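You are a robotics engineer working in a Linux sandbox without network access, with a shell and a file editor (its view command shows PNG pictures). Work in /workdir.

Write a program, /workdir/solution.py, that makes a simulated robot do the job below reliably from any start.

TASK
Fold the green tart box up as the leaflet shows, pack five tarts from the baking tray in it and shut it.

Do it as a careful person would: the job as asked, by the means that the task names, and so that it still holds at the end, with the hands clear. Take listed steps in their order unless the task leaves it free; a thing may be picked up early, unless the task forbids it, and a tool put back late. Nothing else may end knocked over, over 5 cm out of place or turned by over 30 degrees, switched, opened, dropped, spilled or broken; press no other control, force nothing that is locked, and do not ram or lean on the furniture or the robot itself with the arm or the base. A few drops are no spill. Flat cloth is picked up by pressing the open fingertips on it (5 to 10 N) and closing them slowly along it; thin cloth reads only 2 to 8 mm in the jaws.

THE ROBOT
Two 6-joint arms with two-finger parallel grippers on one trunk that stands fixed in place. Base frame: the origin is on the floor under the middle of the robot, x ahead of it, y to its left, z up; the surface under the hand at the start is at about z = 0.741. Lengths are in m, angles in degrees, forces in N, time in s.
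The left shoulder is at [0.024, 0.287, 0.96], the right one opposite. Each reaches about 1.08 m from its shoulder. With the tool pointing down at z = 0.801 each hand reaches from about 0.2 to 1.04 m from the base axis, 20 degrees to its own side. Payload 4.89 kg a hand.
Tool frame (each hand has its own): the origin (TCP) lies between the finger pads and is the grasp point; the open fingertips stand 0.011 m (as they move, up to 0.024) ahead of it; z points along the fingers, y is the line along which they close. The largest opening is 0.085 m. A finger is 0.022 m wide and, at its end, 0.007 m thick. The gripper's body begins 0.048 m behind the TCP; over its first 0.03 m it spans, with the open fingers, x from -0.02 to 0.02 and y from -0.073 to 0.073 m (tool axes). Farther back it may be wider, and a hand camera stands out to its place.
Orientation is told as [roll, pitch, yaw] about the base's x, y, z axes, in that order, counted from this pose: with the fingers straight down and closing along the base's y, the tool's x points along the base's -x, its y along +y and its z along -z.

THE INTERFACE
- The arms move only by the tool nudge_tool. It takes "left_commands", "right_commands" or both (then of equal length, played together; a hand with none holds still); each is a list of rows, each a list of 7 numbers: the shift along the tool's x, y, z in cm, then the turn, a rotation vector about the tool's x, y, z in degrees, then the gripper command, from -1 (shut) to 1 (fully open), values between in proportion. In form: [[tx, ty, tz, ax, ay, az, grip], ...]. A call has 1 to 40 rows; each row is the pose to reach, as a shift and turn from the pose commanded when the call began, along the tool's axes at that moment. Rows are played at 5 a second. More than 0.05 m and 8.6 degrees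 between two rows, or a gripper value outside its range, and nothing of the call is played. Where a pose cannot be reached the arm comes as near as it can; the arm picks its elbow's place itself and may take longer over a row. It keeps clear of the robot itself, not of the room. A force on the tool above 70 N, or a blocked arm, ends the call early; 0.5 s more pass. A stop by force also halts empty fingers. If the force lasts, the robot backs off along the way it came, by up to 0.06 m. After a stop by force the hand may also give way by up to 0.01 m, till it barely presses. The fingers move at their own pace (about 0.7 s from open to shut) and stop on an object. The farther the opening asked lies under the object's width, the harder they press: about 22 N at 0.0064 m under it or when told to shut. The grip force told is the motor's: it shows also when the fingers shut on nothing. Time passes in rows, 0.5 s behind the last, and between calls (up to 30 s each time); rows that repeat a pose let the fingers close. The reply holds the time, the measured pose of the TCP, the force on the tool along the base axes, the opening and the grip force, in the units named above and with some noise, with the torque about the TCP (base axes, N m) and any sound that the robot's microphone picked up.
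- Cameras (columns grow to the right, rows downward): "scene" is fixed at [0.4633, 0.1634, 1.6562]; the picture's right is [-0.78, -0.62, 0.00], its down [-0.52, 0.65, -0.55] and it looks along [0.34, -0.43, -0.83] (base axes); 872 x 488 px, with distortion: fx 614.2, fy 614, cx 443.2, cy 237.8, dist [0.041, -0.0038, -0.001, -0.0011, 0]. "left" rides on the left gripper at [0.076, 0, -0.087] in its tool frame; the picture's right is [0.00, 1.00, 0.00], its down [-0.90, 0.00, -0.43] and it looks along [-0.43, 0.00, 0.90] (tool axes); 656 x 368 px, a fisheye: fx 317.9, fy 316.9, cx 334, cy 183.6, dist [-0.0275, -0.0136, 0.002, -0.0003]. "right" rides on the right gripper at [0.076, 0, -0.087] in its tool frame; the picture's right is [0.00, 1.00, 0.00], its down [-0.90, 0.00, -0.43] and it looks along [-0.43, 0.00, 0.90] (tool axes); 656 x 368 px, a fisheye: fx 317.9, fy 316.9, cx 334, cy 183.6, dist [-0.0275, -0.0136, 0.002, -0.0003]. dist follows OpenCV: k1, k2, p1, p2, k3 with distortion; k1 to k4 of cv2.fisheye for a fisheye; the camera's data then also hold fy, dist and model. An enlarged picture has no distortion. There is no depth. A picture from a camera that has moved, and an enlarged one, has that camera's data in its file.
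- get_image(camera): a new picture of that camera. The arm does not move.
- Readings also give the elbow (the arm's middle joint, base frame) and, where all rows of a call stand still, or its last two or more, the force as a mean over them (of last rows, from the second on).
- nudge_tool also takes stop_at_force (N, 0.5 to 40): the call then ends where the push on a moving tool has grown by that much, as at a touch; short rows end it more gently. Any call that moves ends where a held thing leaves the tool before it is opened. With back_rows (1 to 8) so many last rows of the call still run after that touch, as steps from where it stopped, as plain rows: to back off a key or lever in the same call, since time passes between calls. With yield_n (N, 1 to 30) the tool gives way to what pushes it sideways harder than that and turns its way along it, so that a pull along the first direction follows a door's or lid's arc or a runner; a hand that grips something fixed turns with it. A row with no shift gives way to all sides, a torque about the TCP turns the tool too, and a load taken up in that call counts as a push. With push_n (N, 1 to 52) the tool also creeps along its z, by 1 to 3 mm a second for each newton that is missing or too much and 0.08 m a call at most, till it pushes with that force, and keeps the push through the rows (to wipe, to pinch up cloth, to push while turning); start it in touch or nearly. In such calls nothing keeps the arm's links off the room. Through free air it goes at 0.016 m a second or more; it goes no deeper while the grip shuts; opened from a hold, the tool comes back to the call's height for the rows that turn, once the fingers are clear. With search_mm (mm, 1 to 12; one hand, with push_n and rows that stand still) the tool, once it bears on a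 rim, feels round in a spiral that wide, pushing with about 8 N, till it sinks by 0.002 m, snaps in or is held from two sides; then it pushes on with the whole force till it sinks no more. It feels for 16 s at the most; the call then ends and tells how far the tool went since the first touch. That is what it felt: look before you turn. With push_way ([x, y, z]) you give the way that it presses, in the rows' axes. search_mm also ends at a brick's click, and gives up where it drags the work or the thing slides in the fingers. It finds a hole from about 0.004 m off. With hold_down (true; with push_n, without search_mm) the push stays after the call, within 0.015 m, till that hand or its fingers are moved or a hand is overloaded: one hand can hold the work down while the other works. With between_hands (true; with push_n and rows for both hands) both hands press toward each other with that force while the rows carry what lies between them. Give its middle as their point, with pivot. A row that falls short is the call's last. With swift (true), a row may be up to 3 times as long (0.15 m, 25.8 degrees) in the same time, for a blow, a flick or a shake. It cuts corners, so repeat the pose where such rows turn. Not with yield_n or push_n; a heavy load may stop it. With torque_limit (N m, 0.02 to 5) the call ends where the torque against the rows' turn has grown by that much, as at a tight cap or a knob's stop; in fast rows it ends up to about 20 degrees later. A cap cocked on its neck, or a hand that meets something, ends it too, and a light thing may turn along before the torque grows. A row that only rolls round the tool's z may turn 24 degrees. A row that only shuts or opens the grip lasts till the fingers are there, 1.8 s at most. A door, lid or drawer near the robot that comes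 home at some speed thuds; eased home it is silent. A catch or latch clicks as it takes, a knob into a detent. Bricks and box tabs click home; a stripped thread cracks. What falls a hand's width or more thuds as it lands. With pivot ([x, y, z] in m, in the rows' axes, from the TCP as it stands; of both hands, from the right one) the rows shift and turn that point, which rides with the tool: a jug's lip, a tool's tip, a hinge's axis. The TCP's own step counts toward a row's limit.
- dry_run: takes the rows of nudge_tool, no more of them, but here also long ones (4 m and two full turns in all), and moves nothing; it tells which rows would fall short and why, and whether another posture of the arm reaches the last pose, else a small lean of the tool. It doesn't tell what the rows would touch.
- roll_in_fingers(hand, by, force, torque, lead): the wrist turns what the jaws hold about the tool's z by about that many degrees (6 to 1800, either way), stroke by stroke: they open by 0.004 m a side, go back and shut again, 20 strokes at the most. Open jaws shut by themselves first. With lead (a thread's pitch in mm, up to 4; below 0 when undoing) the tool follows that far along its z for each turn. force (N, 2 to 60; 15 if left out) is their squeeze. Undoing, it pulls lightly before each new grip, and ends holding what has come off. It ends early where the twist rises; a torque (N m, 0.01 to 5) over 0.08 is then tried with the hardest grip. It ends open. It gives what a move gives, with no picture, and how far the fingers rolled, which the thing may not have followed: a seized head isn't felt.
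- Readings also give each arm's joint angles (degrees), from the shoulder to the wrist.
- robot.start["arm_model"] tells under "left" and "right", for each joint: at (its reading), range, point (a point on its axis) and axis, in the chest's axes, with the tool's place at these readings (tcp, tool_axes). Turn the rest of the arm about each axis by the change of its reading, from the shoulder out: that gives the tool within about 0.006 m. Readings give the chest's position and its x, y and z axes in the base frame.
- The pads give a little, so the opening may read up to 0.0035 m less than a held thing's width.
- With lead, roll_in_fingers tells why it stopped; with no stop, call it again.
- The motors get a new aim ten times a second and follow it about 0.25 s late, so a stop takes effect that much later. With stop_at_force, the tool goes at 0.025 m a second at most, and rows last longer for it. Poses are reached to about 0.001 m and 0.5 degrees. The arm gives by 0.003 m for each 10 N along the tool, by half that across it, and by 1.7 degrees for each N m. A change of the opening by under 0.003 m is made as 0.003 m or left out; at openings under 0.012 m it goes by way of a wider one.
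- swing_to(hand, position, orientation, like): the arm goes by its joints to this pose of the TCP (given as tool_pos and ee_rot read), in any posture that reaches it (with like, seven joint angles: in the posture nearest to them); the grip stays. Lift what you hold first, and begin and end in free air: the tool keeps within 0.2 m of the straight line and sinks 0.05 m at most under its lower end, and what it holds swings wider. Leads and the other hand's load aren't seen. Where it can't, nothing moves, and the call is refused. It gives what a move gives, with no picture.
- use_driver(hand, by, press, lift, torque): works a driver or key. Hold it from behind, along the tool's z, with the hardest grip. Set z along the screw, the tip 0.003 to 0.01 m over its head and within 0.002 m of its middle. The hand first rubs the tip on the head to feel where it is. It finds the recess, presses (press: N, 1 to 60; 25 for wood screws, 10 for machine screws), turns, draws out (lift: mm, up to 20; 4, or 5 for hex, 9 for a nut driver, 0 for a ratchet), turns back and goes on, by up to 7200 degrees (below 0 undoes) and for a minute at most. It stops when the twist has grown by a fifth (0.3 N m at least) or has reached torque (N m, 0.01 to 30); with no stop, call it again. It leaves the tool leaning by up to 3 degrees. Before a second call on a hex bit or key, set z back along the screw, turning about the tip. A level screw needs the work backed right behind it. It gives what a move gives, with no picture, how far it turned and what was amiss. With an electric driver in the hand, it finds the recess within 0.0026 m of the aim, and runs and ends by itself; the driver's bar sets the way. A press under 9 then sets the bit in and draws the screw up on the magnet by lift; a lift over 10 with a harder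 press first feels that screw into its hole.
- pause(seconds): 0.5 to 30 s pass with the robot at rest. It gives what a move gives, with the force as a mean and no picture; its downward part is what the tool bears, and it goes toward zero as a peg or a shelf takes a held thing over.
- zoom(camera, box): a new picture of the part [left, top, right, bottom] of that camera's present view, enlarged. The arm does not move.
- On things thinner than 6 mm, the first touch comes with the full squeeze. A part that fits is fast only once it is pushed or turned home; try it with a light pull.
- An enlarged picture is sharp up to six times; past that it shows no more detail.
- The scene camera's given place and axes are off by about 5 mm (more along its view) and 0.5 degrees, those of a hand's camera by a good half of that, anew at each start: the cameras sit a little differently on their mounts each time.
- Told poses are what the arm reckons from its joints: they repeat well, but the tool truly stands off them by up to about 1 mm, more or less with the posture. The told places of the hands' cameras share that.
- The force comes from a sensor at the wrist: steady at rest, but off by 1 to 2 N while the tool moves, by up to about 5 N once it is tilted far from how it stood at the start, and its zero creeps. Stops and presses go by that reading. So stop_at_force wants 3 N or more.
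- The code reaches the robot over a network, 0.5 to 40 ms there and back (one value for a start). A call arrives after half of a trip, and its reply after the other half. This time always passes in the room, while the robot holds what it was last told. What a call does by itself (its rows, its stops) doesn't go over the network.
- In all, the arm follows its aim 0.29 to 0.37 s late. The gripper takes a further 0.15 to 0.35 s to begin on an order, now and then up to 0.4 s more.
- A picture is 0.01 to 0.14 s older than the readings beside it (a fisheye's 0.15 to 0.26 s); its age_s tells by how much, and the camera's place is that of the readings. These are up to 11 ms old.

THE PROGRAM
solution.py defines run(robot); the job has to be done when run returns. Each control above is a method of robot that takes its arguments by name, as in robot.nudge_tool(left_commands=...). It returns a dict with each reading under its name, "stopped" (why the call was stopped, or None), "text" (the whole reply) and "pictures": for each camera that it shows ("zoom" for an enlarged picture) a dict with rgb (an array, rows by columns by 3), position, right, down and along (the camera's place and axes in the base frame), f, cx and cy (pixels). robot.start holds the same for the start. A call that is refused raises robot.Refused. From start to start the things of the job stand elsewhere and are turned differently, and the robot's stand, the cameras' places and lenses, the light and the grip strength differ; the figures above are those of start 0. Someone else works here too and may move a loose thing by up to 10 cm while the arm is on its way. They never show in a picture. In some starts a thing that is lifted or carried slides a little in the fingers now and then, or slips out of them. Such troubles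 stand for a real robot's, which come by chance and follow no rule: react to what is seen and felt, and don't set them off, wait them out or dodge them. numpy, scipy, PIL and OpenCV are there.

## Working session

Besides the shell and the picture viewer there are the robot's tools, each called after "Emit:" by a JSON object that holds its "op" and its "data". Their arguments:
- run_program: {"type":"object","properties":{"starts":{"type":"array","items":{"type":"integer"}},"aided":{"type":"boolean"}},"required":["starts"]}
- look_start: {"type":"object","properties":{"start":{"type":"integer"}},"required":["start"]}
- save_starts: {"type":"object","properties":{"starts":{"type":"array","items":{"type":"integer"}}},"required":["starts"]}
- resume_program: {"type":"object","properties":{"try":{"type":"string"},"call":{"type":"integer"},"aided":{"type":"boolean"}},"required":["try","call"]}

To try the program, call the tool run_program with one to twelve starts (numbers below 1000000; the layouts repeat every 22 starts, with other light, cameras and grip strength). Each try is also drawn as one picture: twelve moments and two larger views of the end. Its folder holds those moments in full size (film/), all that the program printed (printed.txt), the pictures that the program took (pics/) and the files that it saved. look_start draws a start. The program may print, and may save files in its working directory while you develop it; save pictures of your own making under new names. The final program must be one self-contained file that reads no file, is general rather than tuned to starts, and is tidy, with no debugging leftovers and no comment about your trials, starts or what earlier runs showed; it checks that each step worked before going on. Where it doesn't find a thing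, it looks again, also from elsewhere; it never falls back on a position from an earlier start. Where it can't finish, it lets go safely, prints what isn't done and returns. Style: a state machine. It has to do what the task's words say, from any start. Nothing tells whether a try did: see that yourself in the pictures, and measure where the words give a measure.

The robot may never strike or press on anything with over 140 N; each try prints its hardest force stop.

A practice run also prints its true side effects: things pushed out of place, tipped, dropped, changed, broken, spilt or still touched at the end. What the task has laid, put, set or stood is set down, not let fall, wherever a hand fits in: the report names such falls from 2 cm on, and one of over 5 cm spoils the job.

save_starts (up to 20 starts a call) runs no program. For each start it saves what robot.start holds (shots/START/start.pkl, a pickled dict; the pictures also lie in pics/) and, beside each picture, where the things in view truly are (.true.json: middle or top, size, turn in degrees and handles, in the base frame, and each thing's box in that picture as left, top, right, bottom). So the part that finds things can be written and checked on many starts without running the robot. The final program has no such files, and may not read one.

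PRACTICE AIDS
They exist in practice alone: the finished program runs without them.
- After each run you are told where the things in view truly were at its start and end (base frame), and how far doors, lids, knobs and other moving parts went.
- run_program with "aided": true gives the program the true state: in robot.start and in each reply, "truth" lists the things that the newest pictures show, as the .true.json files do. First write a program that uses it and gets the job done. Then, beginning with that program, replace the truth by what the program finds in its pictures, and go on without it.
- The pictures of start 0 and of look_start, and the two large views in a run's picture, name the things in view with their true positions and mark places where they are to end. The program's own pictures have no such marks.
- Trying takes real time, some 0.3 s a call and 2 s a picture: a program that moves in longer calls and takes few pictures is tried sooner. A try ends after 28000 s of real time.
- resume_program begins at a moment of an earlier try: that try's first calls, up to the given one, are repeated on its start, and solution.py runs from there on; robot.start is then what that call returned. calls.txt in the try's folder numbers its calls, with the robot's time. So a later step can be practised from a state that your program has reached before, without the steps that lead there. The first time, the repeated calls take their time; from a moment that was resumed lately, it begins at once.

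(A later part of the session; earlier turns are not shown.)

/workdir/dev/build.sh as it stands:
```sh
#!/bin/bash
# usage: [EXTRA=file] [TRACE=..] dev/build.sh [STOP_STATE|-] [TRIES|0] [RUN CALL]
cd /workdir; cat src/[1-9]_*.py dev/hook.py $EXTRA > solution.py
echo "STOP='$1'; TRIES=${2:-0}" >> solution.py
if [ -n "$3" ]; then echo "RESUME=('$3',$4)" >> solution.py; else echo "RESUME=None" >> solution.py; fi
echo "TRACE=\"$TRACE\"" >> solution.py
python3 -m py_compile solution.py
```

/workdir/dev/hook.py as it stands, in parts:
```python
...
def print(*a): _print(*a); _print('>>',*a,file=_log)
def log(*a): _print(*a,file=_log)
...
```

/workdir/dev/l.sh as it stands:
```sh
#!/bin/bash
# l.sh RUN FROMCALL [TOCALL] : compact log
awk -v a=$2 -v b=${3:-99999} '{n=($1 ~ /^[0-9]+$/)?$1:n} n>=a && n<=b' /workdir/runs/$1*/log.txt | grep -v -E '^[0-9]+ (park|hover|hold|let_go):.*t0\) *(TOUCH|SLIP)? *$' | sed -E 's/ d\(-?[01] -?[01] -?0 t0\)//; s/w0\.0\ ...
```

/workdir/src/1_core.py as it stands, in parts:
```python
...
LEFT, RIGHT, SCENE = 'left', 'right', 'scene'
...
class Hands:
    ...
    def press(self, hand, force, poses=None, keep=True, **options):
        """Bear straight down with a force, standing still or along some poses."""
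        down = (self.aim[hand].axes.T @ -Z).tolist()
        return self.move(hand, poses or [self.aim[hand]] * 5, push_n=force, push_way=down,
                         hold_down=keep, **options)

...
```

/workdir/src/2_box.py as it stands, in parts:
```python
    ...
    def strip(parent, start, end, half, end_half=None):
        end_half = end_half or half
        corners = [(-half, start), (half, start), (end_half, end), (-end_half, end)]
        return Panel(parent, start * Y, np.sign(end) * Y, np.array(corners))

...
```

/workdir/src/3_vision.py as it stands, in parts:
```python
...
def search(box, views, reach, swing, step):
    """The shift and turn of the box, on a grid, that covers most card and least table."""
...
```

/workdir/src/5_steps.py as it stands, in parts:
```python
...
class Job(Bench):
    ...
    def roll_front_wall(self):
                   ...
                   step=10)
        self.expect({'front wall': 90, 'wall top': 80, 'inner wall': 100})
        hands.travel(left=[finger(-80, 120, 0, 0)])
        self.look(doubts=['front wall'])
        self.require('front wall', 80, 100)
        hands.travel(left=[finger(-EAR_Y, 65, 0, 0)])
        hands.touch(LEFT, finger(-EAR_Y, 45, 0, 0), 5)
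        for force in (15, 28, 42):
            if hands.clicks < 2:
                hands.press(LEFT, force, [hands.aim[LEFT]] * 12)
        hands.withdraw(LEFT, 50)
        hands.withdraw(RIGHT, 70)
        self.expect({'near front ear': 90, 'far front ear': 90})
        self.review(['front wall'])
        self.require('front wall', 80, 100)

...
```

```bash
cd /workdir && dev/l.sh 062 196 | cut -c1-170
```

```text
197 hover:664 L(20.9 -89.3 100.3)w40.0/0.0 F(0 0 1) NF90 NS90 FS90
  LOOK 199 (674 -265 180.6) err(-0.2 0.7 0.4|-0.3) w1.6% ag267/302 NB60/80 WT90/80 IW90/99
200 take_flat_lid:1063 L(-0.8 -87.1 25.1)w40.0/0.2 F(0 0 -1)
201 clasp:730 L(-1.4 -88.8 23.2)w9.7/39.7 F(0 0 0)
202 take_flat_lid:1066 R(-0.9 346.0 254.7)w69.2/0.1 F(1 0 1)
203 take_flat_lid:1067 L(-1.6 -91.1 22.3)w9.7/39.6 F(0 0 -0) d(0 -10 0 t29)
204 take_flat_lid:1068 R(1.7 261.5 201.1)w69.2/0.1 F(0 1 -0) d(0 -9 0 t29) LID-2
205 clasp:730 R(0.7 254.4 196.7)w2.8/34.8 F(0 1 -0) d(0 -10 0 t30)
206 take_flat_lid:1072 L(-1.5 -88.6 23.3)w9.7/40.1 F(1 -4 -0) R(0.4 272.4 95.1)w2.8/35.1 F(0 2 1) LID20
207 take_flat_lid:1077 L(-0.9 -87.4 25.2)w40.5/0.0 F(1 -1 -1)
208 take_flat_lid:1078 L(-1.1 -86.9 105.2)w40.5/0.1 F(1 0 -0)
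209 hover:664 L(0.3 51.5 100.6) F(0 1 -0) BW11
  LOOK 211 (673 -262 180.6) err(0.5 -1.6 -0.6|0.1) w0.9% ag228/384 NB60/80 WT92/81 IW90/98
212 bear_down:673 L(0.0 48.4 18.0) F(0 -1 -1) d(-1 2 0 t0)
213 bear_down:674 L(-0.2 49.1 5.1) F(0 -1 -0) d(-1 2 0 t0) TOUCH
214 bear_down:677 L(-0.1 49.2 4.2) F(5 -5 20) d(0 2 0 t0)
  LOOK 216 (673 -264 180.8) err(0.3 0.3 0.4|0.3) w0.5% ag145/330 NB60/80 WT89/81 IW90/98
217 raise_back_wall:1096 R(0.1 234.7 147.9)w3.2/34.8 F(-3 -8 -4) d(-1 2 0 t0) BW36 NB84 FB84 LID13 FS88
218 raise_back_wall:1096 R(-0.3 177.3 187.9)w3.2/35.0 F(-3 -6 -8) d(-1 2 0 t0) BW55 NB86 FB86
219 raise_back_wall:1096 R(0.3 109.7 205.1)w3.2/34.1 F(-5 -1 -9) d(-1 2 0 t0) BW73 NB88 FB88 LID16
220 raise_back_wall:1096 R(0.3 54.7 202.9)w3.2/34.9 F(-9 2 -11) d(-1 2 0 t0) BW90 LID14
221 raise_back_wall:1098 R(-0.0 128.0 204.1)w3.2/34.0 F(-4 -3 -18) d(-1 2 0 t0) BW74 LID8
222 raise_back_wall:1100 R(-0.4 237.7 147.8)w3.2/34.8 F(-1 -8 -8) d(-1 2 0 t0) BW42 FB85 NB85 LID4
223 raise_back_wall:1101 L(1.6 97.8 93.3) F(-1 -1 -1) d(0 6 0 t1)
224 leave_lid:1081 R(0.2 241.3 154.1)w60.3/0.1 F(0 0 -0) d(0 6 0 t0) LID6 BW37
SHORT right [ 1.  -2.5  6.5] [-35.0, 33.7, 0.0, 85.1, 89.1, 56.3, -45.3] []
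225 leave_lid:1082 R(0.3 302.8 216.5)w60.3/0.1 F(0 0 -0) d(0 6 0 t0)
  LOOK 228 (673 -271 181.0) err(0.6 0.3 0.4|-0.0) w0.0% ag286/331 NB60/84 FB80/84 WT89/80 IW90/99
===== fold_wings 228 t=464 WT80 FB84 NB84 FW90 IW99 BW37 FF90 LID6 NF90 NS89 FS89
229 take_lid:1049 R(0.5 333.2 214.8)w60.3/0.1 F(0 0 1)
  LOOK 231 (672 -270 180.9) err(1.2 -0.5 0.4|-0.1) w2.9% ag296/408 NB60/84 FB80/84 WT84/80 IW90/99
232 take_lid:1051 R(1.2 248.6 144.1)w60.3/0.0 F(0 0 -0)
233 clasp:730 R(1.3 244.7 140.2)w2.8/34.4 F(0 0 -0)
234 fold_wings:1119 R(1.1 109.8 205.8)w2.8/35.0 F(-1 0 0) LID18 BW72 NB88 FB88
235 fold_wing:1142 L(103.7 147.3 167.2) F(3 1 3) d(-2 0 0 t0)
236 fold_wing:1143 L(97.2 89.0 164.9) F(4 4 -1) d(-8 -5 -2 t1) NW78
237 fold_wing:1144 L(55.5 91.7 164.7) F(1 -4 -2) d(-4 3 0 t1) NW166 LID18
238 fold_wing:1145 L(152.8 39.3 205.7) F(-2 -1 -1) d(-1 3 0 t0) LID17 NW97 BW73
239 fold_wing:1146 L(190.9 -47.8 268.5) F(-1 -1 -1) d(-1 2 0 t0)
240 fold_wings:1123 R(1.2 109.9 205.7)w2.8/34.9 F(0 -1 -0) BW72
241 fold_wings:1123 R(1.2 109.5 205.6)w2.8/34.4 F(0 -1 0)
242 fold_wings:1123 R(2.6 109.9 206.1)w2.8/34.8 F(0 -1 1) d(-3 -1 0 t0)
243 fold_wing:1142 L(-102.7 147.7 168.2) F(-3 2 1)
244 fold_wing:1143 L(-94.7 92.5 165.1) F(-3 4 -1) d(7 -7 3 t0) FWG79 LID17
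245 fold_wing:1144 L(-52.4 92.3 164.6) F(0 -5 0) d(1 3 0 t0) FL0 FWG167 LID18
246 fold_wing:1145 L(-152.3 39.0 205.7) F(3 0 -1) d(-1 3 0 t0) LID17 FWG98
247 fold_wing:1146 L(-189.6 -48.8 266.9) F(2 -1 -1) d(-1 3 0 t0)
248 fold_wings:1125 L(-309.5 -113.4 260.1) F(1 1 -1) d(-1 3 0 t0)
249 fold_wings:1126 R(1.3 108.4 205.8)w2.8/34.7 F(-1 0 2)
250 fold_wings:1126 R(0.7 107.4 206.0)w2.8/34.9 F(-1 1 1) d(0 2 0 t0)
251 fold_wings:1126 R(0.4 103.9 206.2)w2.8/34.9 F(0 1 2) d(0 5 0 t0)
252 fold_wings:1127 R(-1.4 241.2 144.0)w2.8/35.2 F(0 0 0) d(2 0 0 t0) LID8 BW37 NB84 FB84
253 leave_lid:1081 R(2.7 245.5 147.8)w60.3/0.1 F(0 0 0) d(2 -1 1 t0)
254 leave_lid:1082 R(3.8 308.1 212.3)w60.3/0.0 F(0 0 0) d(2 0 1 t0)
  LOOK 257 (670 -269 181.6) err(0.4 -0.4 0.4|-0.4) w0.2% ag300/353 NB60/84 FB80/84 WT84/80 IW90/99
===== fold_flap 257 t=540 WT80 FB84 NB84 FW90 IW99 BW37 FF90 LID7 FWG98 NF90 NS89 FS89 NW97
258 take_lid:1049 R(3.1 327.6 219.5)w60.3/0.0 F(0 0 1)
  LOOK 260 (670 -269 182.0) err(0.4 -0.7 0.4|-0.0) w2.2% ag360/471 NB60/84 FB80/84 IW90/99 BW46/37 LID-3/7 FWG102/98
261 take_lid:1051 R(0.4 263.0 165.9)w60.3/0.1 F(0 0 1)
262 clasp:730 R(0.4 259.2 162.1)w2.8/34.5 F(0 0 0) FL-3
263 fold_flap:1158 R(-2.5 293.4 80.5)w2.8/34.0 F(-1 0 -1) d(2 -2 0 t15) FL118 BW28 FB82 NB82
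264 fold_flap:1158 R(-2.5 266.1 153.0)w2.8/34.6 F(0 0 -1) d(2 -5 0 t1) FL57 BW30
265 leave_lid:1081 R(-2.7 262.3 158.9)w60.1/0.1 F(0 0 -1) d(2 -1 0 t0) LID7 BW33
266 leave_lid:1082 R(-2.6 249.4 247.7)w60.1/0.1 F(0 0 -1) d(2 -1 0 t0)
  LOOK 269 (668 -268 182.0) err(-0.8 -0.0 0.4|-0.0) w0.1% ag310/365 NB60/83 IW90/99
===== pack_tarts 269 t=563 WT80 FB83 NB83 FW90 IW99 BW33 FF90 LID7 FWG98 NF90 NS89 FS89 FL56 NW97
270 seek_tart:1198 L(-144.1 -164.1 100.3)w84.8/0.1 F(0 0 1)
272 pack_tart:1208 L(-143.7 -166.4 47.7)w60.8/0.1 F(0 0 -0)
274 pack_tart:1210 L(-143.0 -166.2 15.5)w60.8/0.1 F(0 0 0)
275 pack_tart:1213 L(-143.1 -166.1 15.2)w47.6/0.9 F(0 0 -0)
276 pack_tart:1214 L(-143.2 -166.1 45.9)w47.6/1.8 F(1 0 -0)
  LOOK 277 (668 -268 182.0) err(-0.5 0.5 0.4|-0.0) w0.3% ag164/219 NB60/83 IW90/99
279 carry_tart:1233 L(-32.9 46.7 75.9)w47.6/0.8 F(0 0 -1)
281 carry_tart:1233 L(-33.0 47.0 41.9)w47.6/0.9 F(0 0 -0)
282 set_down:1239 L(-33.2 47.3 16.4)w47.6/0.3 F(0 0 -0)
283 set_down:1240 L(-32.1 46.6 15.9)w56.4/0.1 F(0 0 0)
284 set_down:1241 L(-32.0 46.6 76.2)w56.4/0.1 F(0 0 -0)
  LOOK 287 (668 -267 182.0) err(-0.3 -0.4 0.4|0.0) w0.2% ag308/357 NB60/83 IW90/99
288 seek_tart:1198 L(-105.0 -261.2 99.8)w85.3/0.1 F(0 0 1)
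290 pack_tart:1208 L(-105.5 -261.7 47.5)w61.2/0.0 F(0 0 0)
292 pack_tart:1210 L(-105.6 -260.4 15.7)w61.2/0.0 F(0 -1 0)
293 pack_tart:1213 L(-105.3 -260.0 15.7)w46.8/1.8 F(-1 0 -1)
294 pack_tart:1214 L(-105.2 -260.4 45.3)w46.8/1.1 F(0 0 -1)
  LOOK 295 (667 -268 182.0) err(-0.2 0.2 0.4|0.0) w0.0% ag163/204 NB60/83 IW90/99
297 carry_tart:1233 L(34.8 46.9 77.5)w46.8/1.6 F(0 0 -1)
299 carry_tart:1233 L(34.3 47.6 44.0)w46.8/1.8 F(-1 0 -1)
300 set_down:1239 L(34.4 47.4 18.0)w46.8/1.5 F(-1 0 -1)
301 set_down:1240 L(33.9 47.7 19.8)w56.4/0.1 F(0 0 -1)
302 set_down:1241 L(34.3 47.3 79.9)w56.4/0.1 F(0 0 -1)
  LOOK 305 (668 -267 182.0) err(-0.2 -0.2 0.4|0.0) w0.2% ag296/353 NB60/83 IW90/99 FL53/56
306 seek_tart:1198 L(-174.0 -235.2 101.5)w85.3/0.1 F(0 0 1)
308 pack_tart:1208 L(-171.5 -234.0 47.9)w61.2/0.0 F(0 0 -0)
310 pack_tart:1210 L(-172.2 -234.3 15.2)w61.2/0.0 F(0 0 0)
311 pack_tart:1213 L(-172.6 -233.9 15.3)w46.3/2.4 F(0 0 0)
312 pack_tart:1214 L(-172.3 -234.7 45.3)w46.3/1.4 F(-1 0 -1)
  LOOK 313 (668 -268 182.0) err(-0.6 0.4 0.4|0.0) w0.2% ag158/211 NB60/83 IW90/99
315 carry_tart:1233 L(0.3 1.9 75.4)w46.3/1.6 F(-1 0 -0)
317 carry_tart:1233 L(0.2 2.0 41.8)w46.3/1.4 F(0 1 -0)
318 set_down:1239 L(0.1 2.0 15.5)w46.3/1.5 F(-1 0 -0)
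319 set_down:1240 L(1.1 1.6 17.0)w56.0/0.1 F(-1 0 -0)
320 set_down:1241 L(1.0 1.4 76.4)w56.0/0.0 F(0 0 -1)
  LOOK 323 (667 -267 182.0) err(-0.1 -0.3 0.4|0.0) w0.1% ag303/357 NB60/83 IW90/99 FL53/56
324 seek_tart:1198 L(-134.5 -332.3 99.4)w83.2/0.1 F(0 0 1)
326 pack_tart:1208 L(-133.2 -331.5 48.6)w61.2/0.1 F(1 0 -0)
328 pack_tart:1210 L(-132.5 -331.3 15.2)w61.2/0.1 F(0 0 0)
329 pack_tart:1213 L(-132.1 -332.0 14.6)w47.2/0.3 F(0 0 0) SLIP
330 pack_tart:1214 L(-132.4 -332.0 45.2)w47.2/1.1 F(-1 -1 -1)
  LOOK 331 (668 -268 182.0) err(-0.7 0.5 0.4|-0.0) w0.1% ag170/200 NB60/83 IW90/99
333 carry_tart:1233 L(-33.6 -41.0 76.2)w47.2/1.1 F(0 -1 -1)
335 carry_tart:1233 L(-33.6 -40.6 42.5)w47.2/0.9 F(0 -1 -1)
336 set_down:1239 L(-34.0 -40.7 16.0)w47.2/1.4 F(0 0 -1)
337 set_down:1240 L(-33.9 -41.3 16.3)w56.4/0.0 F(-1 -1 -0)
338 set_down:1241 L(-33.7 -41.5 76.2)w56.4/0.1 F(0 0 -0)
  LOOK 341 (668 -268 182.0) err(-0.4 0.1 0.4|0.0) w0.2% ag306/362 NB60/83 IW90/99
342 seek_tart:1198 L(-200.7 -304.7 99.3)w83.2/0.0 F(0 0 1)
344 pack_tart:1208 L(-199.7 -303.3 48.1)w61.2/0.0 F(0 1 -0)
346 pack_tart:1210 L(-198.7 -304.0 15.4)w61.2/0.0 F(-1 -1 0)
347 pack_tart:1213 L(-197.8 -304.4 14.7)w47.2/0.7 F(0 -1 0) SLIP
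348 pack_tart:1214 L(-198.6 -304.6 46.0)w47.2/1.3 F(0 -1 -1)
  LOOK 349 (668 -268 182.0) err(-0.3 0.6 0.4|-0.0) w0.1% ag162/206 NB60/83 IW90/99
351 carry_tart:1233 L(33.5 -40.9 76.7)w47.2/0.9 F(0 -1 -1)
353 carry_tart:1233 L(33.6 -40.7 42.1)w47.2/1.0 F(0 -1 -1)
354 set_down:1239 L(33.3 -40.3 16.7)w47.2/1.2 F(-1 0 -1)
355 set_down:1240 L(32.9 -40.3 17.1)w56.0/0.0 F(-1 -1 -1)
356 set_down:1241 L(33.1 -40.2 77.2)w56.0/0.0 F(0 0 -1)
  LOOK 359 (668 -267 182.0) err(-0.3 -0.2 0.4|0.0) w0.1% ag310/366 NB60/83 IW90/99
===== shut_lid 359 t=718 WT80 FB83 NB83 FW90 IW99 BW33 FF90 LID7 FWG98 NF90 NS89 FS89 FL56 NW97
360 shut_lid:1262 R(-0.3 340.1 199.7) F(1 0 1)
  LOOK 363 (667 -268 182.0) err(0.4 -0.3 0.4|0.0) w3.0% ag267/445 NB60/83 WT77/80 IW90/99
364 shut_lid:1264 L(1.2 -102.9 31.5) F(0 0 0) R(-0.2 319.8 40.5)w0.0/30.3 F(-1 0 -1)
365 shut_lid:1268 R(1.0 133.3 12.8) F(0 0 -0) BW57 NB87 FB87 LID9
366 shut_lid:1269 R(1.6 99.7 40.0) F(0 6 -1) d(-1 -3 0 t0) BW90 NB90 FB90
367 shut_lid:1270 R(0.9 110.2 49.3) F(-1 0 0) LID68
368 shut_lid:1271 L(0.4 -122.8 95.2) F(0 0 -1)
369 shut_lid:1272 L(-0.2 -82.4 85.2) F(0 -3 0) FL104
370 shut_lid:1275 L(0.0 -90.1 55.8) F(1 -4 2) R(0.4 110.4 55.2)w0.0/30.0 F(0 2 4) FL98 LID82
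371 shut_lid:1277 L(0.7 -208.6 113.2) F(0 0 -1) LID83 FL95
372 shut_lid:1278 R(0.5 110.1 56.4) F(-1 0 0) LID91
373 shut_lid:1279
374 shut_lid:1280 R(0.2 123.9 42.0) F(0 0 -1)
375 shut_lid:1281 R(0.8 123.5 141.6) F(0 0 -1) FL89
  LOOK 378 (665 -266 181.6) err(1.4 0.1 0.4|-0.4) w0.1% ag325/375 NB60/90 FB80/90 WT76/80 IW90/99 LID86/91 NW90/97 FWG90/98
>> Done: the box is folded, holds five tarts and is shut.
===== end 378 t=773 WT80 FB90 NB90 FW90 IW99 BW90 FF90 LID91 FWG98 NF90 NS89 FS89 FL89 NW97
>> calls 378 real 494 WT80 FB90 NB90 FW90 IW99 BW90 FF90 LID91 FWG98 NF90 NS89 FS89 FL89 NW97
```

View /workdir/runs/062_start17/film.png

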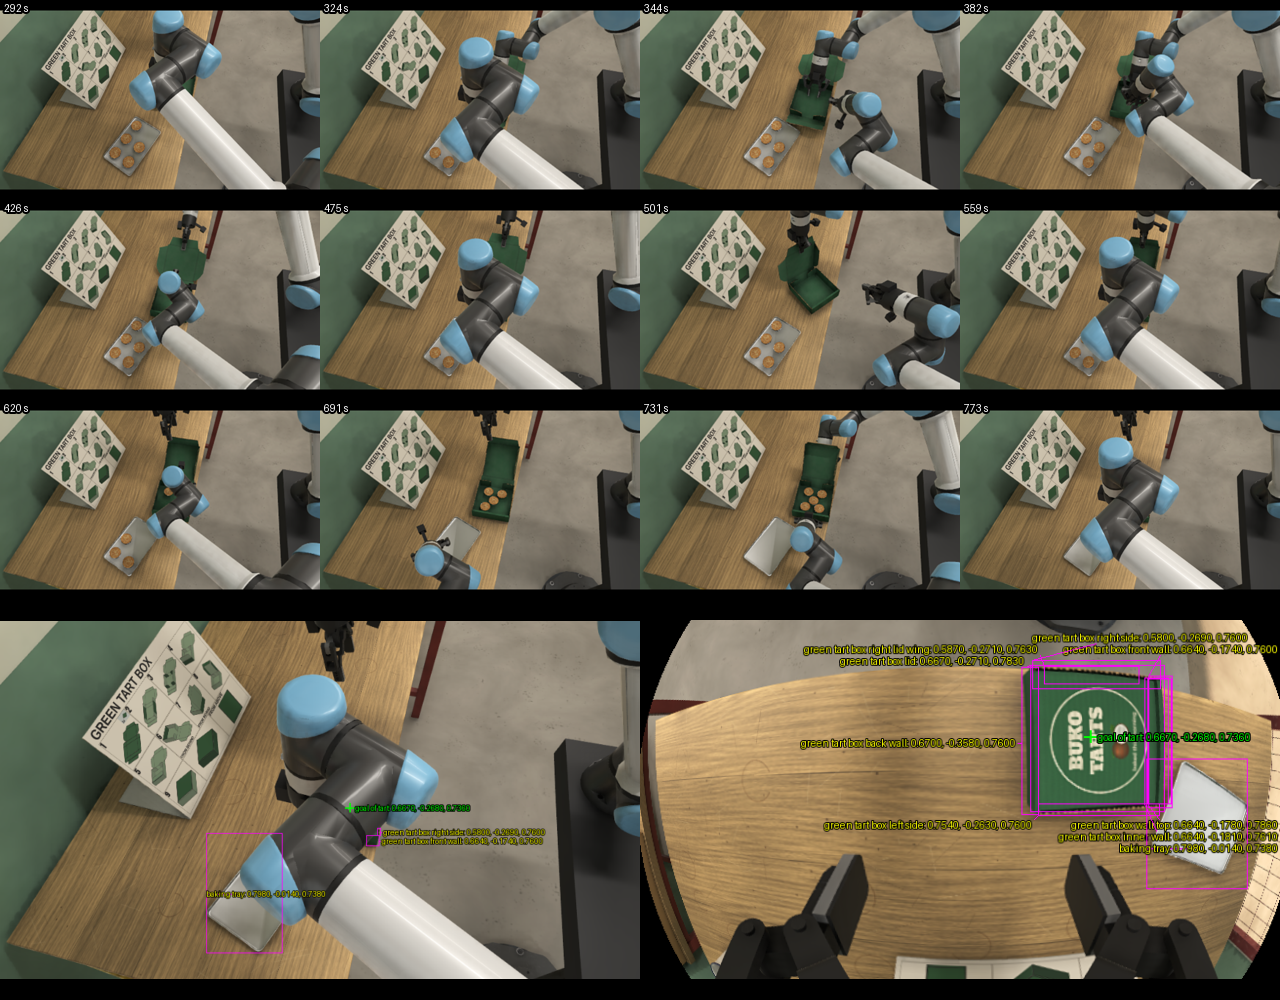

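```bash
cd /workdir; mkdir -p backup; cat src/[1-9]_*.py > backup/v1.py
cat > dev/s.sh <<'E'
#!/bin/bash
# s.sh RUN... : one-screen summary
for r in "$@"; do for d in /workdir/runs/$r*; do echo "## $(basename $d)"; python3 - $d/log.txt <<'P'
import sys,re
prev=set()
for l in open(sys.argv[1]):
    if l.startswith('====='):
        w=l.split(); print(' ',w[2],w[1],*[a for a in w[4:] if a not in prev],end=';'); prev=set(w[4:])
    elif l.startswith('>>') and 'calls' not in l: print('\n',l.strip())
    elif 'LOOK' in l and 'err(' in l:
        e=[abs(float(x)) for x in re.split('[ |]',re.search(r'err\((.*?)\)',l).group(1))]; w=float(re.search(r' w([\d.]+)%',l).group(1))
        if max(e[:2])>3 or e[3]>1.2 or w>3.3: print('\n',l.strip()[:150])
print()
P
done; done
E
chmod +x dev/s.sh; dev/s.sh 062; dev/build.sh - 2
```

```text
## 062_start17
  196 raise_back_wall WT80 FB79 NB80 FW90 IW99 FF90;  228 fold_wings FB84 NB84 BW37 LID6 NF90 NS89 FS89;  257 fold_flap LID7 FWG98 NW97;  269 pack_tarts FB83 NB83 BW33 FL56;  359 shut_lid;
 >> Done: the box is folded, holds five tarts and is shut.
  378 end FB90 NB90 BW90 LID91 FL89;
```

```bash
cd /workdir && cut -c1-200 runs/034_start8/printed.txt | tail -12; tail -3 runs/050_start8/printed.txt | cut -c1-250; dev/l.sh 059 184 196 | cut -c1-150
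```

```text
  File "solution.py", line 181, in run
    g.up('left',0.08); g.rep('rel','left',keys=K)
    ~~~~^^^^^^^^^^^^^
  File "solution.py", line 112, in up
    if not s.go(h,[(s.cmd[h][0]+[0,0,0.012],R),(p+[0,0,dz],R)],step=0.025): break
           ~~~~^^^^^^^^^^^^^^^^^^^^^^^^^^^^^^^^^^^^^^^^^^^^^^^^^^^^^^^^^^^
  File "solution.py", line 32, in go
    if not s.last['stopped'] and 'push_n' not in kw and np.linalg.norm(s.meas(h)[0]-s.cmd[h][0])>0.02+0.0006*np.linalg.norm(s.force(h)): print('SHORT',s.last['text'][:300],'...',s.last['text'][-300:])
                                                                                                                                                                                                        
RuntimeError: short
t30 #179 F [-1.7 -0.2 -0.2] at [-0.9 92.9 53.3] w0.0 BW89 LB90 LID92 LW94 RB90 RW91 box[ 0 -1  1] 0 t0
t10 #180 F [-0.8 -0.2  0. ] at [ -0.2 108.6  53.2] w0.0 BW89 LB90 LID92 LW94 RB90 RW91 box[ 0 -1  1] 0 t0
end #182 F [-0.6 -0.  -0. ] at [ -0.2 123.6 161.2] w0.0 BW89 FL88 FW90 IW99 LB90 LID92 LW94 RB90 RW91 WT80 box[ 0 -1  1] 0 t0
184 roll_front_wall:959 L(-2.8 -73.3 19.1) F(2 39 -18) d(-1 -10 2 t1)
185 roll_front_wall:961 L(-5.4 -38.4 111.6) F(0 0 0) d(-2 -8 2 t0) WT75 IW104
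186 roll_front_wall:964 L(-6.8 -72.9 121.8) F(1 0 0) d(-2 -8 2 t0)
  LOOK 188 (674 -261 180.6) err(0.5 -0.1 0.4|-0.2) w1.1% ag82/192 NF80/90 FF80/90 NB60/80 IW100/104
189 roll_front_wall:967 L(-6.3 -89.0 66.9) F(0 1 0)
190 roll_front_wall:968 L(-6.0 -88.1 55.7) F(0 -1 2) WT80 IW99 TOUCH click, click
191 roll_front_wall:972 L(-6.0 -89.1 105.4) F(0 0 -0)
192 roll_front_wall:973 R(2.5 32.4 48.5)w39.2/0.0 F(0 0 -0) d(1 4 0 t0) SLIP
193 roll_front_wall:973 R(0.3 33.2 78.6)w39.2/0.1 F(1 0 -0) d(1 4 0 t0)
  LOOK 196 (673 -264 180.8) err(0.8 -0.2 0.4|-0.2) w0.1% ag340/380 NB60/80 WT90/80 IW90/99
===== fold_lid 196 t=395 IW99 WT80 FB79 NB80 FF90 FW90 NF90 NS90 FS90
```

```bash
cd /workdir && ls runs | sed 's/.*start//' | sort -n | uniq -c | tr '\n' ' '; python3 - <<'E'
def sub(p,a,b):
    s=open(p).read(); assert s.count(a)==1,(a,s.count(a)); open(p,'w').write(s.replace(a,b))
sub('src/5_steps.py','''            if hands.clicks < 2:
                hands.press(LEFT, force, [hands.aim[LEFT]] * 12)
''','''            hands.press(LEFT, force, [hands.aim[LEFT]] * 12)
            if hands.clicks >= 2:
                break
''')
E
cat > dev/sub.py <<'E'
def sub(p,a,b):
    import glob; p=glob.glob(f'/workdir/src/{p}_*')[0] if isinstance(p,int) else p
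    s=open(p).read(); assert s.count(a)==1,(a,s.count(a)); open(p,'w').write(s.replace(a,b))
def cut(p,a,b,new):
    import glob; p=glob.glob(f'/workdir/src/{p}_*')[0]
    s=open(p).read(); i=s.index(a); j=s.index(b,i) if b else len(s); open(p,'w').write(s[:i]+new+s[j:])
E
dev/build.sh - 2
```

```text
      1 0       1 5      42 8       7 11      10 17 
```

Emit:
{"op": "run_program", "data": {"starts": [0,2,8,11], "aided": true}}

```text
start 0: the program crashed; ended at 209 s after 98 calls; force stops 0; side effects: none; picture: runs/063_start0/film.png
truly, at the start (base frame, m): green tart box middle [0.733, -0.329, 0.742], turned -160.0 degrees; tart middle [0.866, 0.014, 0.756], turned -3.0 degrees; green tart box inside top [0.733, -0.331, 0.744], turned -160.0 degrees; tart middle [0.939, -0.002, 0.756], turned 97.0 degrees; tart middle [0.85, -0.056, 0.756], turned 47.0 degrees; tart middle [0.793, 0.031, 0.756], turned -103.0 degrees; tart middle [0.777, -0.04, 0.756], turned -53.0 degrees; green tart box right side middle [0.627, -0.368, 0.742], turned to 0.0 degrees (shut 90.0, open 0.0); green tart box right front ear middle [0.587, -0.257, 0.742], turned to -0.0 degrees (shut 90.0, open 0.0); green tart box front wall middle [0.692, -0.219, 0.742], turned to -0.0 degrees (shut 90.0, open 0.0); green tart box wall top middle [0.682, -0.192, 0.742], turned to -0.0 degrees (shut 90.0, open 0.0); green tart box right back ear middle [0.668, -0.477, 0.742], turned to 0.0 degrees (shut 90.0, open 0.0); green tart box inner wall middle [0.673, -0.165, 0.742], turned to 0.0 degrees (shut 90.0, open 0.0); green tart box back wall middle [0.773, -0.439, 0.742], turned to -0.0 degrees (shut 90.0, open 0.0); green tart box left side middle [0.838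, -0.291, 0.742], turned to 0.0 degrees (shut 90.0, open 0.0); green tart box left front ear middle [0.798, -0.18, 0.742], turned to -0.0 degrees (shut 90.0, open 0.0)
truly, at the end (base frame, m): green tart box middle [0.699, -0.33, 0.743], turned -178.0 degrees; tart middle [0.866, 0.014, 0.756], turned -3.0 degrees; green tart box inside top [0.699, -0.332, 0.744], turned -178.0 degrees; tart middle [0.939, -0.002, 0.756], turned 97.0 degrees; tart middle [0.85, -0.056, 0.756], turned 47.0 degrees; tart middle [0.793, 0.031, 0.756], turned -103.0 degrees; tart middle [0.777, -0.04, 0.756], turned -53.0 degrees; green tart box left back ear middle [0.766, -0.421, 0.772], turned to 80.0 degrees (shut 90.0, open 0.0); green tart box inner wall middle [0.693, -0.156, 0.743], turned to -0.0 degrees (shut 90.0, open 0.0); green tart box right back ear middle [0.64, -0.425, 0.772], turned to 81.1 degrees (shut 90.0, open 0.0); green tart box back wall middle [0.703, -0.447, 0.742], turned to -0.0 degrees (shut 90.0, open 0.0); green tart box wall top middle [0.694, -0.184, 0.743], turned to -0.0 degrees (shut 90.0, open 0.0); green tart box lid middle [0.707, -0.559, 0.742], turned to 0.0 degrees (shut 90.0, open 0.0); green tart box left lid wing middle [0.809, -0.559, 0.743], turned to 0.0 degrees (shut 90.0, open 0.0); green tart box left front ear middle [0.798, -0.212, 0.766], turned to -24.3 degrees (shut 90.0, open 0.0); green tart box front wall middle [0.695, -0.213, 0.743], turned to 0.0 degrees (shut 90.0, open 0.0)
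truly, parts that move: green tart box right side turns from 90 (shut) to 0 (open) degrees: 0 at the start, 0 to 155.2 on the way, 81.7 at the end; green tart box right front ear turns from 90 (shut) to 0 (open) degrees: -0 at the start, -60.1 to -0 on the way, -30.9 at the end; green tart box front wall turns from 90 (shut) to 0 (open) degrees: -0 at the start, -0 to 0.1 on the way, 0 at the end; green tart box wall top turns from 90 (shut) to 0 (open) degrees: -0 at the start, -0 to -0 on the way, -0 at the end; green tart box right back ear turns from 90 (shut) to 0 (open) degrees: 0 at the start, -60.1 to 152.1 on the way, 81.1 at the end; green tart box inner wall turns from 90 (shut) to 0 (open) degrees: 0 at the start, 0 to 0 on the way, -0 at the end; green tart box back wall turns from 90 (shut) to 0 (open) degrees: -0 at the start, -0.2 to -0 on the way, -0 at the end; green tart box left side turns from 90 (shut) to 0 (open) degrees: 0 at the start, 0 to 152.8 on the way, 80.2 at the end
Traceback (most recent call last):
  File "solution.py", line 1383, in run
    try: job.run()
         ~~~~~~~^^
  File "solution.py", line 793, in run
    self.enter(state)
    ~~~~~~~~~~^^^^^^^
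  File "solution.py", line 1337, in <lambda>
    old=getattr(cls,name); setattr(cls,name,lambda self,*a,**k: new(old,self,*a,**k))
                                                                ~~~^^^^^^^^^^^^^^^^^
  File "solution.py", line 1372, in _
    return old(self,state)
  File "solution.py", line 807, in enter
    getattr(self, state)()
    ~~~~~~~~~~~~~~~~~~~~^^
  File "solution.py", line 916, in fold_back_ears
    self.fold_ears('back', 1, RIGHT, ACROSS, LEFT)
    ~~~~~~~~~~~~~~^^^^^^^^^^^^^^^^^^^^^^^^^^^^^^^^
  File "solution.py", line 930, in fold_ears
    self.review(names.values())
    ~~~~~~~~~~~^^^^^^^^^^^^^^^^
  File "solution.py", line 660, in review
    self.look(doubts)
    ~~~~~~~~~^^^^^^^^
  File "solution.py", line 1337, in <lambda>
    old=getattr(cls,name); setattr(cls,name,lambda self,*a,**k: new(old,self,*a,**k))
                                                                ~~~^^^^^^^^^^^^^^^^^
  File "solution.py", line 1356, in _
    pickle.dump((before,self.box.values,self.mounts,dict(s.A),s.pose and (*s.pose.origin,s.pose.yaw),a,{q:list(v) for q,v in k.items()}),open('look_%03d.pkl'%s.n,'wb'))
    ~~~~~~~~~~~^^^^^^^^^^^^^^^^^^^^^^^^^^^^^^^^^^^^^^^^^^^^^^^^^^^^^^^^^^^^^^^^^^^^^^^^^^^^^^^^^^^^^^^^^^^^^^^^^^^^^^^^^^^^^^^^^^^^^^^^^^^^^^^^^^^^^^^^^^^^^^^^^^^^^^^^^
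TypeError: cannot pickle 'dict_values' object

start 2: the program ran to its end; ended at 178 s after 94 calls; force stops 0; side effects: none; picture: runs/063_start2/film.png
truly, at the start (base frame, m): green tart box middle [0.695, -0.361, 0.733], turned 176.0 degrees; tart middle [0.752, 0.046, 0.747], turned -95.0 degrees; green tart box inside top [0.694, -0.363, 0.735], turned 176.0 degrees; tart middle [0.715, -0.051, 0.747], turned -45.0 degrees; tart middle [0.82, 0.078, 0.747], turned 165.0 degrees; tart middle [0.85, 0.013, 0.747], turned 115.0 degrees; tart middle [0.782, -0.019, 0.747], turned -145.0 degrees; green tart box right side middle [0.583, -0.353, 0.733], turned to 0.0 degrees (shut 90.0, open 0.0); green tart box right front ear middle [0.591, -0.236, 0.733], turned to -0.0 degrees (shut 90.0, open 0.0); green tart box front wall middle [0.703, -0.244, 0.733], turned to -0.0 degrees (shut 90.0, open 0.0); green tart box wall top middle [0.705, -0.215, 0.733], turned to -0.0 degrees (shut 90.0, open 0.0); green tart box right back ear middle [0.574, -0.47, 0.733], turned to 0.0 degrees (shut 90.0, open 0.0); green tart box inner wall middle [0.707, -0.187, 0.733], turned to 0.0 degrees (shut 90.0, open 0.0); green tart box back wall middle [0.686, -0.478, 0.733], turned to -0.0 degrees (shut 90.0, open 0.0); green tart box left side middle [0.806, -0.369, 0.733], turned to 0.0 degrees (shut 90.0, open 0.0); green tart box left front ear middle [0.815, -0.252, 0.733], turned to -0.0 degrees (shut 90.0, open 0.0)
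truly, at the end (base frame, m): green tart box middle [0.63, -0.486, 0.734], turned 174.0 degrees; tart middle [0.752, 0.046, 0.747], turned -95.0 degrees; green tart box inside top [0.63, -0.487, 0.735], turned 174.0 degrees; tart middle [0.715, -0.051, 0.747], turned -45.0 degrees; tart middle [0.82, 0.078, 0.747], turned 165.0 degrees; tart middle [0.85, 0.013, 0.747], turned 115.0 degrees; tart middle [0.782, -0.019, 0.747], turned -145.0 degrees; green tart box right back ear middle [0.518, -0.587, 0.759], turned to -29.4 degrees (shut 90.0, open 0.0); green tart box right side middle [0.544, -0.476, 0.759], turned to 88.8 degrees (shut 90.0, open 0.0); green tart box inner wall middle [0.649, -0.312, 0.734], turned to -0.0 degrees (shut 90.0, open 0.0); green tart box back wall middle [0.618, -0.602, 0.734], turned to 0.0 degrees (shut 90.0, open 0.0); green tart box wall top middle [0.646, -0.34, 0.734], turned to -0.0 degrees (shut 90.0, open 0.0); green tart box left back ear middle [0.716, -0.61, 0.758], turned to -21.4 degrees (shut 90.0, open 0.0); green tart box left front ear middle [0.74, -0.381, 0.759], turned to -21.4 degrees (shut 90.0, open 0.0); green tart box left side middle [0.718, -0.495, 0.759], turned to 87.4 degrees (shut 90.0, open 0.0); green tart box right front ear middle [0.542, -0.362, 0.759], turned to -29.4 degrees (shut 90.0, open 0.0)
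truly, parts that move: green tart box right side turns from 90 (shut) to 0 (open) degrees: 0 at the start, 0 to 154.6 on the way, 88.8 at the end; green tart box right front ear turns from 90 (shut) to 0 (open) degrees: -0 at the start, -57.9 to -0 on the way, -29.4 at the end; green tart box front wall turns from 90 (shut) to 0 (open) degrees: -0 at the start, -0 to -0 on the way, 0 at the end; green tart box wall top turns from 90 (shut) to 0 (open) degrees: -0 at the start, -0 to -0 on the way, -0 at the end; green tart box right back ear turns from 90 (shut) to 0 (open) degrees: 0 at the start, -57.9 to 0 on the way, -29.4 at the end; green tart box inner wall turns from 90 (shut) to 0 (open) degrees: 0 at the start, 0 to 0 on the way, -0 at the end; green tart box back wall turns from 90 (shut) to 0 (open) degrees: -0 at the start, -0 to 0.1 on the way, 0 at the end; green tart box left side turns from 90 (shut) to 0 (open) degrees: 0 at the start, 0 to 151.5 on the way, 87.4 at the end
SHORT 88 left 72
fold_back_ears: the left hand fell 72 mm short of its aim
SHORT 92 left 72
fold_back_ears: the left hand fell 72 mm short of its aim
Not done: fold back ears, fold front ears, raise front wall, roll front wall, raise back wall, fold wings, fold flap, pack tarts, shut lid
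calls 94 real 204 NS89 NF-29 NB-29 FS87 FF-21 FB-21

start 8: the program crashed; ended at 199 s after 98 calls; force stops 0; side effects: none; picture: runs/063_start8/film.png
truly, at the start (base frame, m): green tart box middle [0.799, -0.149, 0.742], turned 170.0 degrees; tart middle [0.803, 0.127, 0.756], turned 40.0 degrees; green tart box inside top [0.799, -0.151, 0.744], turned 170.0 degrees; tart middle [0.811, 0.23, 0.756], turned -170.0 degrees; tart middle [0.755, 0.184, 0.756], turned 140.0 degrees; tart middle [0.859, 0.173, 0.756], turned 90.0 degrees; tart middle [0.707, 0.242, 0.756], turned -120.0 degrees; green tart box right back ear middle [0.669, -0.246, 0.742], turned to 0.0 degrees (shut 90.0, open 0.0); green tart box right side middle [0.688, -0.131, 0.742], turned to 0.0 degrees (shut 90.0, open 0.0); green tart box right lid wing middle [0.66, -0.362, 0.742], turned to 0.0 degrees (shut 90.0, open 0.0); green tart box right front ear middle [0.708, -0.015, 0.742], turned to -0.0 degrees (shut 90.0, open 0.0); baking tray middle [0.783, 0.207, 0.746], turned 40.0 degrees; green tart box back wall middle [0.78, -0.265, 0.742], turned to -0.0 degrees (shut 90.0, open 0.0); green tart box lid middle [0.761, -0.375, 0.742], turned to 0.0 degrees (shut 90.0, open 0.0); green tart box front wall middle [0.819, -0.034, 0.742], turned to -0.0 degrees (shut 90.0, open 0.0)
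truly, at the end (base frame, m): green tart box middle [0.705, -0.163, 0.743], turned -178.0 degrees; tart middle [0.803, 0.127, 0.756], turned 40.0 degrees; green tart box inside top [0.705, -0.165, 0.744], turned -178.0 degrees; tart middle [0.811, 0.23, 0.756], turned -170.0 degrees; tart middle [0.755, 0.184, 0.756], turned 140.0 degrees; tart middle [0.859, 0.173, 0.756], turned 90.0 degrees; tart middle [0.707, 0.242, 0.756], turned -120.0 degrees; green tart box left back ear middle [0.772, -0.254, 0.772], turned to 79.8 degrees (shut 90.0, open 0.0); green tart box right back ear middle [0.647, -0.259, 0.772], turned to 80.6 degrees (shut 90.0, open 0.0); green tart box inner wall middle [0.698, 0.011, 0.743], turned to -0.0 degrees (shut 90.0, open 0.0); green tart box back wall middle [0.71, -0.28, 0.743], turned to -0.0 degrees (shut 90.0, open 0.0); green tart box lid middle [0.715, -0.392, 0.742], turned to -0.0 degrees (shut 90.0, open 0.0); green tart box wall top middle [0.699, -0.017, 0.743], turned to 0.0 degrees (shut 90.0, open 0.0); green tart box left lid wing middle [0.817, -0.391, 0.743], turned to 0.0 degrees (shut 90.0, open 0.0); green tart box left front ear middle [0.804, -0.044, 0.766], turned to -26.0 degrees (shut 90.0, open 0.0); green tart box right front ear middle [0.595, -0.055, 0.765], turned to -31.6 degrees (shut 90.0, open 0.0)
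truly, parts that move: green tart box right back ear turns from 90 (shut) to 0 (open) degrees: 0 at the start, -61.4 to 150.9 on the way, 80.6 at the end; green tart box right side turns from 90 (shut) to 0 (open) degrees: 0 at the start, 0 to 155.6 on the way, 81.2 at the end; green tart box right lid wing turns from 90 (shut) to 0 (open) degrees: 0 at the start, 0 to 0.1 on the way, 0.1 at the end; green tart box right front ear turns from 90 (shut) to 0 (open) degrees: -0 at the start, -61.4 to -0 on the way, -31.6 at the end; green tart box back wall turns from 90 (shut) to 0 (open) degrees: -0 at the start, -0 to -0 on the way, -0 at the end; green tart box lid turns from 90 (shut) to 0 (open) degrees: 0 at the start, 0 to 0 on the way, -0 at the end; green tart box front wall turns from 90 (shut) to 0 (open) degrees: -0 at the start, -0 to -0 on the way, 0 at the end; green tart box inner wall turns from 90 (shut) to 0 (open) degrees: 0 at the start, 0 to 0 on the way, -0 at the end
Traceback (most recent call last):
  File "solution.py", line 1383, in run
    try: job.run()
         ~~~~~~~^^
  File "solution.py", line 793, in run
    self.enter(state)
    ~~~~~~~~~~^^^^^^^
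  File "solution.py", line 1337, in <lambda>
    old=getattr(cls,name); setattr(cls,name,lambda self,*a,**k: new(old,self,*a,**k))
                                                                ~~~^^^^^^^^^^^^^^^^^
  File "solution.py", line 1372, in _
    return old(self,state)
  File "solution.py", line 807, in enter
    getattr(self, state)()
    ~~~~~~~~~~~~~~~~~~~~^^
  File "solution.py", line 916, in fold_back_ears
    self.fold_ears('back', 1, RIGHT, ACROSS, LEFT)
    ~~~~~~~~~~~~~~^^^^^^^^^^^^^^^^^^^^^^^^^^^^^^^^
  File "solution.py", line 930, in fold_ears
    self.review(names.values())
    ~~~~~~~~~~~^^^^^^^^^^^^^^^^
  File "solution.py", line 660, in review
    self.look(doubts)
    ~~~~~~~~~^^^^^^^^
  File "solution.py", line 1337, in <lambda>
    old=getattr(cls,name); setattr(cls,name,lambda self,*a,**k: new(old,self,*a,**k))
                                                                ~~~^^^^^^^^^^^^^^^^^
  File "solution.py", line 1356, in _
    pickle.dump((before,self.box.values,self.mounts,dict(s.A),s.pose and (*s.pose.origin,s.pose.yaw),a,{q:list(v) for q,v in k.items()}),open('look_%03d.pkl'%s.n,'wb'))
    ~~~~~~~~~~~^^^^^^^^^^^^^^^^^^^^^^^^^^^^^^^^^^^^^^^^^^^^^^^^^^^^^^^^^^^^^^^^^^^^^^^^^^^^^^^^^^^^^^^^^^^^^^^^^^^^^^^^^^^^^^^^^^^^^^^^^^^^^^^^^^^^^^^^^^^^^^^^^^^^^^^^^
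TypeError: cannot pickle 'dict_values' object

start 11: the program crashed; ended at 198 s after 96 calls; force stops 0; side effects: none; picture: runs/063_start11/film.png
truly, at the start (base frame, m): green tart box middle [0.826, -0.027, 0.738], turned 175.0 degrees; tart middle [0.843, 0.318, 0.752], turned 122.0 degrees; green tart box inside top [0.826, -0.028, 0.74], turned 175.0 degrees; tart middle [0.78, 0.277, 0.752], turned -138.0 degrees; tart middle [0.741, 0.338, 0.752], turned -88.0 degrees; tart middle [0.717, 0.237, 0.752], turned -38.0 degrees; tart middle [0.805, 0.378, 0.752], turned 172.0 degrees; green tart box right back ear middle [0.704, -0.133, 0.738], turned to 0.0 degrees (shut 90.0, open 0.0); green tart box right lid wing middle [0.704, -0.249, 0.738], turned to 0.0 degrees (shut 90.0, open 0.0); green tart box right side middle [0.714, -0.017, 0.738], turned to 0.0 degrees (shut 90.0, open 0.0); green tart box back wall middle [0.815, -0.144, 0.738], turned to -0.0 degrees (shut 90.0, open 0.0); green tart box lid middle [0.806, -0.255, 0.738], turned to 0.0 degrees (shut 90.0, open 0.0); baking tray middle [0.761, 0.308, 0.742], turned 122.0 degrees; green tart box right front ear middle [0.725, 0.1, 0.738], turned to -0.0 degrees (shut 90.0, open 0.0); green tart box lid flap middle [0.796, -0.362, 0.738], turned to 0.0 degrees (shut 90.0, open 0.0); green tart box left lid wing middle [0.907, -0.267, 0.738], turned to 0.0 degrees (shut 90.0, open 0.0)
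truly, at the end (base frame, m): green tart box middle [0.709, -0.161, 0.738], turned -175.0 degrees; tart middle [0.843, 0.318, 0.752], turned 122.0 degrees; green tart box inside top [0.709, -0.163, 0.74], turned -175.0 degrees; tart middle [0.78, 0.277, 0.752], turned -138.0 degrees; tart middle [0.741, 0.338, 0.752], turned -88.0 degrees; tart middle [0.717, 0.237, 0.752], turned -38.0 degrees; tart middle [0.805, 0.378, 0.752], turned 172.0 degrees; green tart box left back ear middle [0.78, -0.249, 0.768], turned to 79.1 degrees (shut 90.0, open 0.0); green tart box right back ear middle [0.654, -0.259, 0.768], turned to 80.3 degrees (shut 90.0, open 0.0); green tart box inner wall middle [0.695, 0.013, 0.738], turned to -0.0 degrees (shut 90.0, open 0.0); green tart box back wall middle [0.719, -0.278, 0.738], turned to -0.0 degrees (shut 90.0, open 0.0); green tart box lid middle [0.728, -0.39, 0.738], turned to 0.0 degrees (shut 90.0, open 0.0); green tart box wall top middle [0.697, -0.015, 0.738], turned to 0.0 degrees (shut 90.0, open 0.0); green tart box left lid wing middle [0.83, -0.385, 0.738], turned to 0.1 degrees (shut 90.0, open 0.0); green tart box left front ear middle [0.8, -0.038, 0.762], turned to -20.9 degrees (shut 90.0, open 0.0); green tart box right front ear middle [0.595, -0.056, 0.761], turned to -28.7 degrees (shut 90.0, open 0.0)
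truly, parts that move: green tart box right back ear turns from 90 (shut) to 0 (open) degrees: 0 at the start, -57.1 to 150.7 on the way, 80.3 at the end; green tart box right lid wing turns from 90 (shut) to 0 (open) degrees: 0 at the start, 0 to 0.1 on the way, 0.1 at the end; green tart box right side turns from 90 (shut) to 0 (open) degrees: 0 at the start, 0 to 154.4 on the way, 80.4 at the end; green tart box back wall turns from 90 (shut) to 0 (open) degrees: -0 at the start, -0 to -0 on the way, -0 at the end; green tart box lid turns from 90 (shut) to 0 (open) degrees: 0 at the start, 0 to 0 on the way, 0 at the end; green tart box right front ear turns from 90 (shut) to 0 (open) degrees: -0 at the start, -57.2 to -0 on the way, -28.7 at the end; green tart box lid flap turns from 90 (shut) to 0 (open) degrees: 0 at the start, 0 to 0 on the way, -0 at the end; green tart box left lid wing turns from 90 (shut) to 0 (open) degrees: 0 at the start, 0 to 0.1 on the way, 0.1 at the end
Traceback (most recent call last):
  File "solution.py", line 1383, in run
    try: job.run()
         ~~~~~~~^^
  File "solution.py", line 793, in run
    self.enter(state)
    ~~~~~~~~~~^^^^^^^
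  File "solution.py", line 1337, in <lambda>
    old=getattr(cls,name); setattr(cls,name,lambda self,*a,**k: new(old,self,*a,**k))
                                                                ~~~^^^^^^^^^^^^^^^^^
  File "solution.py", line 1372, in _
    return old(self,state)
  File "solution.py", line 807, in enter
    getattr(self, state)()
    ~~~~~~~~~~~~~~~~~~~~^^
  File "solution.py", line 916, in fold_back_ears
    self.fold_ears('back', 1, RIGHT, ACROSS, LEFT)
    ~~~~~~~~~~~~~~^^^^^^^^^^^^^^^^^^^^^^^^^^^^^^^^
  File "solution.py", line 930, in fold_ears
    self.review(names.values())
    ~~~~~~~~~~~^^^^^^^^^^^^^^^^
  File "solution.py", line 660, in review
    self.look(doubts)
    ~~~~~~~~~^^^^^^^^
  File "solution.py", line 1337, in <lambda>
    old=getattr(cls,name); setattr(cls,name,lambda self,*a,**k: new(old,self,*a,**k))
                                                                ~~~^^^^^^^^^^^^^^^^^
  File "solution.py", line 1356, in _
    pickle.dump((before,self.box.values,self.mounts,dict(s.A),s.pose and (*s.pose.origin,s.pose.yaw),a,{q:list(v) for q,v in k.items()}),open('look_%03d.pkl'%s.n,'wb'))
    ~~~~~~~~~~~^^^^^^^^^^^^^^^^^^^^^^^^^^^^^^^^^^^^^^^^^^^^^^^^^^^^^^^^^^^^^^^^^^^^^^^^^^^^^^^^^^^^^^^^^^^^^^^^^^^^^^^^^^^^^^^^^^^^^^^^^^^^^^^^^^^^^^^^^^^^^^^^^^^^^^^^^
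TypeError: cannot pickle 'dict_values' object
```

```bash
cd /workdir; dev/s.sh 063 064 065 066
```

```text
## 063_start0
  0 survey;  18 raise_sides;  79 fold_back_ears NS85 NF-31 NB-31 FS88 FF-24 FB-24;
## 063_start11
  0 survey;  18 raise_sides;  77 fold_back_ears NB-29 NS84 NF-29 FS87 FB-21 FF-21;
## 063_start2
  0 survey;  18 raise_sides;  78 fold_back_ears NS85 NF-29 NB-29 FS88 FF-21 FB-21;
 >> SHORT 88 left 72

 >> fold_back_ears: the left hand fell 72 mm short of its aim

 >> SHORT 92 left 72

 >> fold_back_ears: the left hand fell 72 mm short of its aim

 >> Not done: fold back ears, fold front ears, raise front wall, roll front wall, raise back wall, fold wings, fold flap, pack tarts, shut lid
  94 end NS89 FS87;
## 063_start8
  0 survey;  18 raise_sides;  79 fold_back_ears NB-32 NS85 NF-32 FB-26 FS89 FF-26;
## 064*
## 065*
## 066*Traceback (most recent call last):
  File "<stdin>", line 3, in <module>
FileNotFoundError: [Errno 2] No such file or directory: '/workdir/runs/064*/log.txt'
Traceback (most recent call last):
  File "<stdin>", line 3, in <module>
FileNotFoundError: [Errno 2] No such file or directory: '/workdir/runs/065*/log.txt'
Traceback (most recent call last):
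  File "<stdin>", line 3, in <module>
FileNotFoundError: [Errno 2] No such file or directory: '/workdir/runs/066*/log.txt'
```

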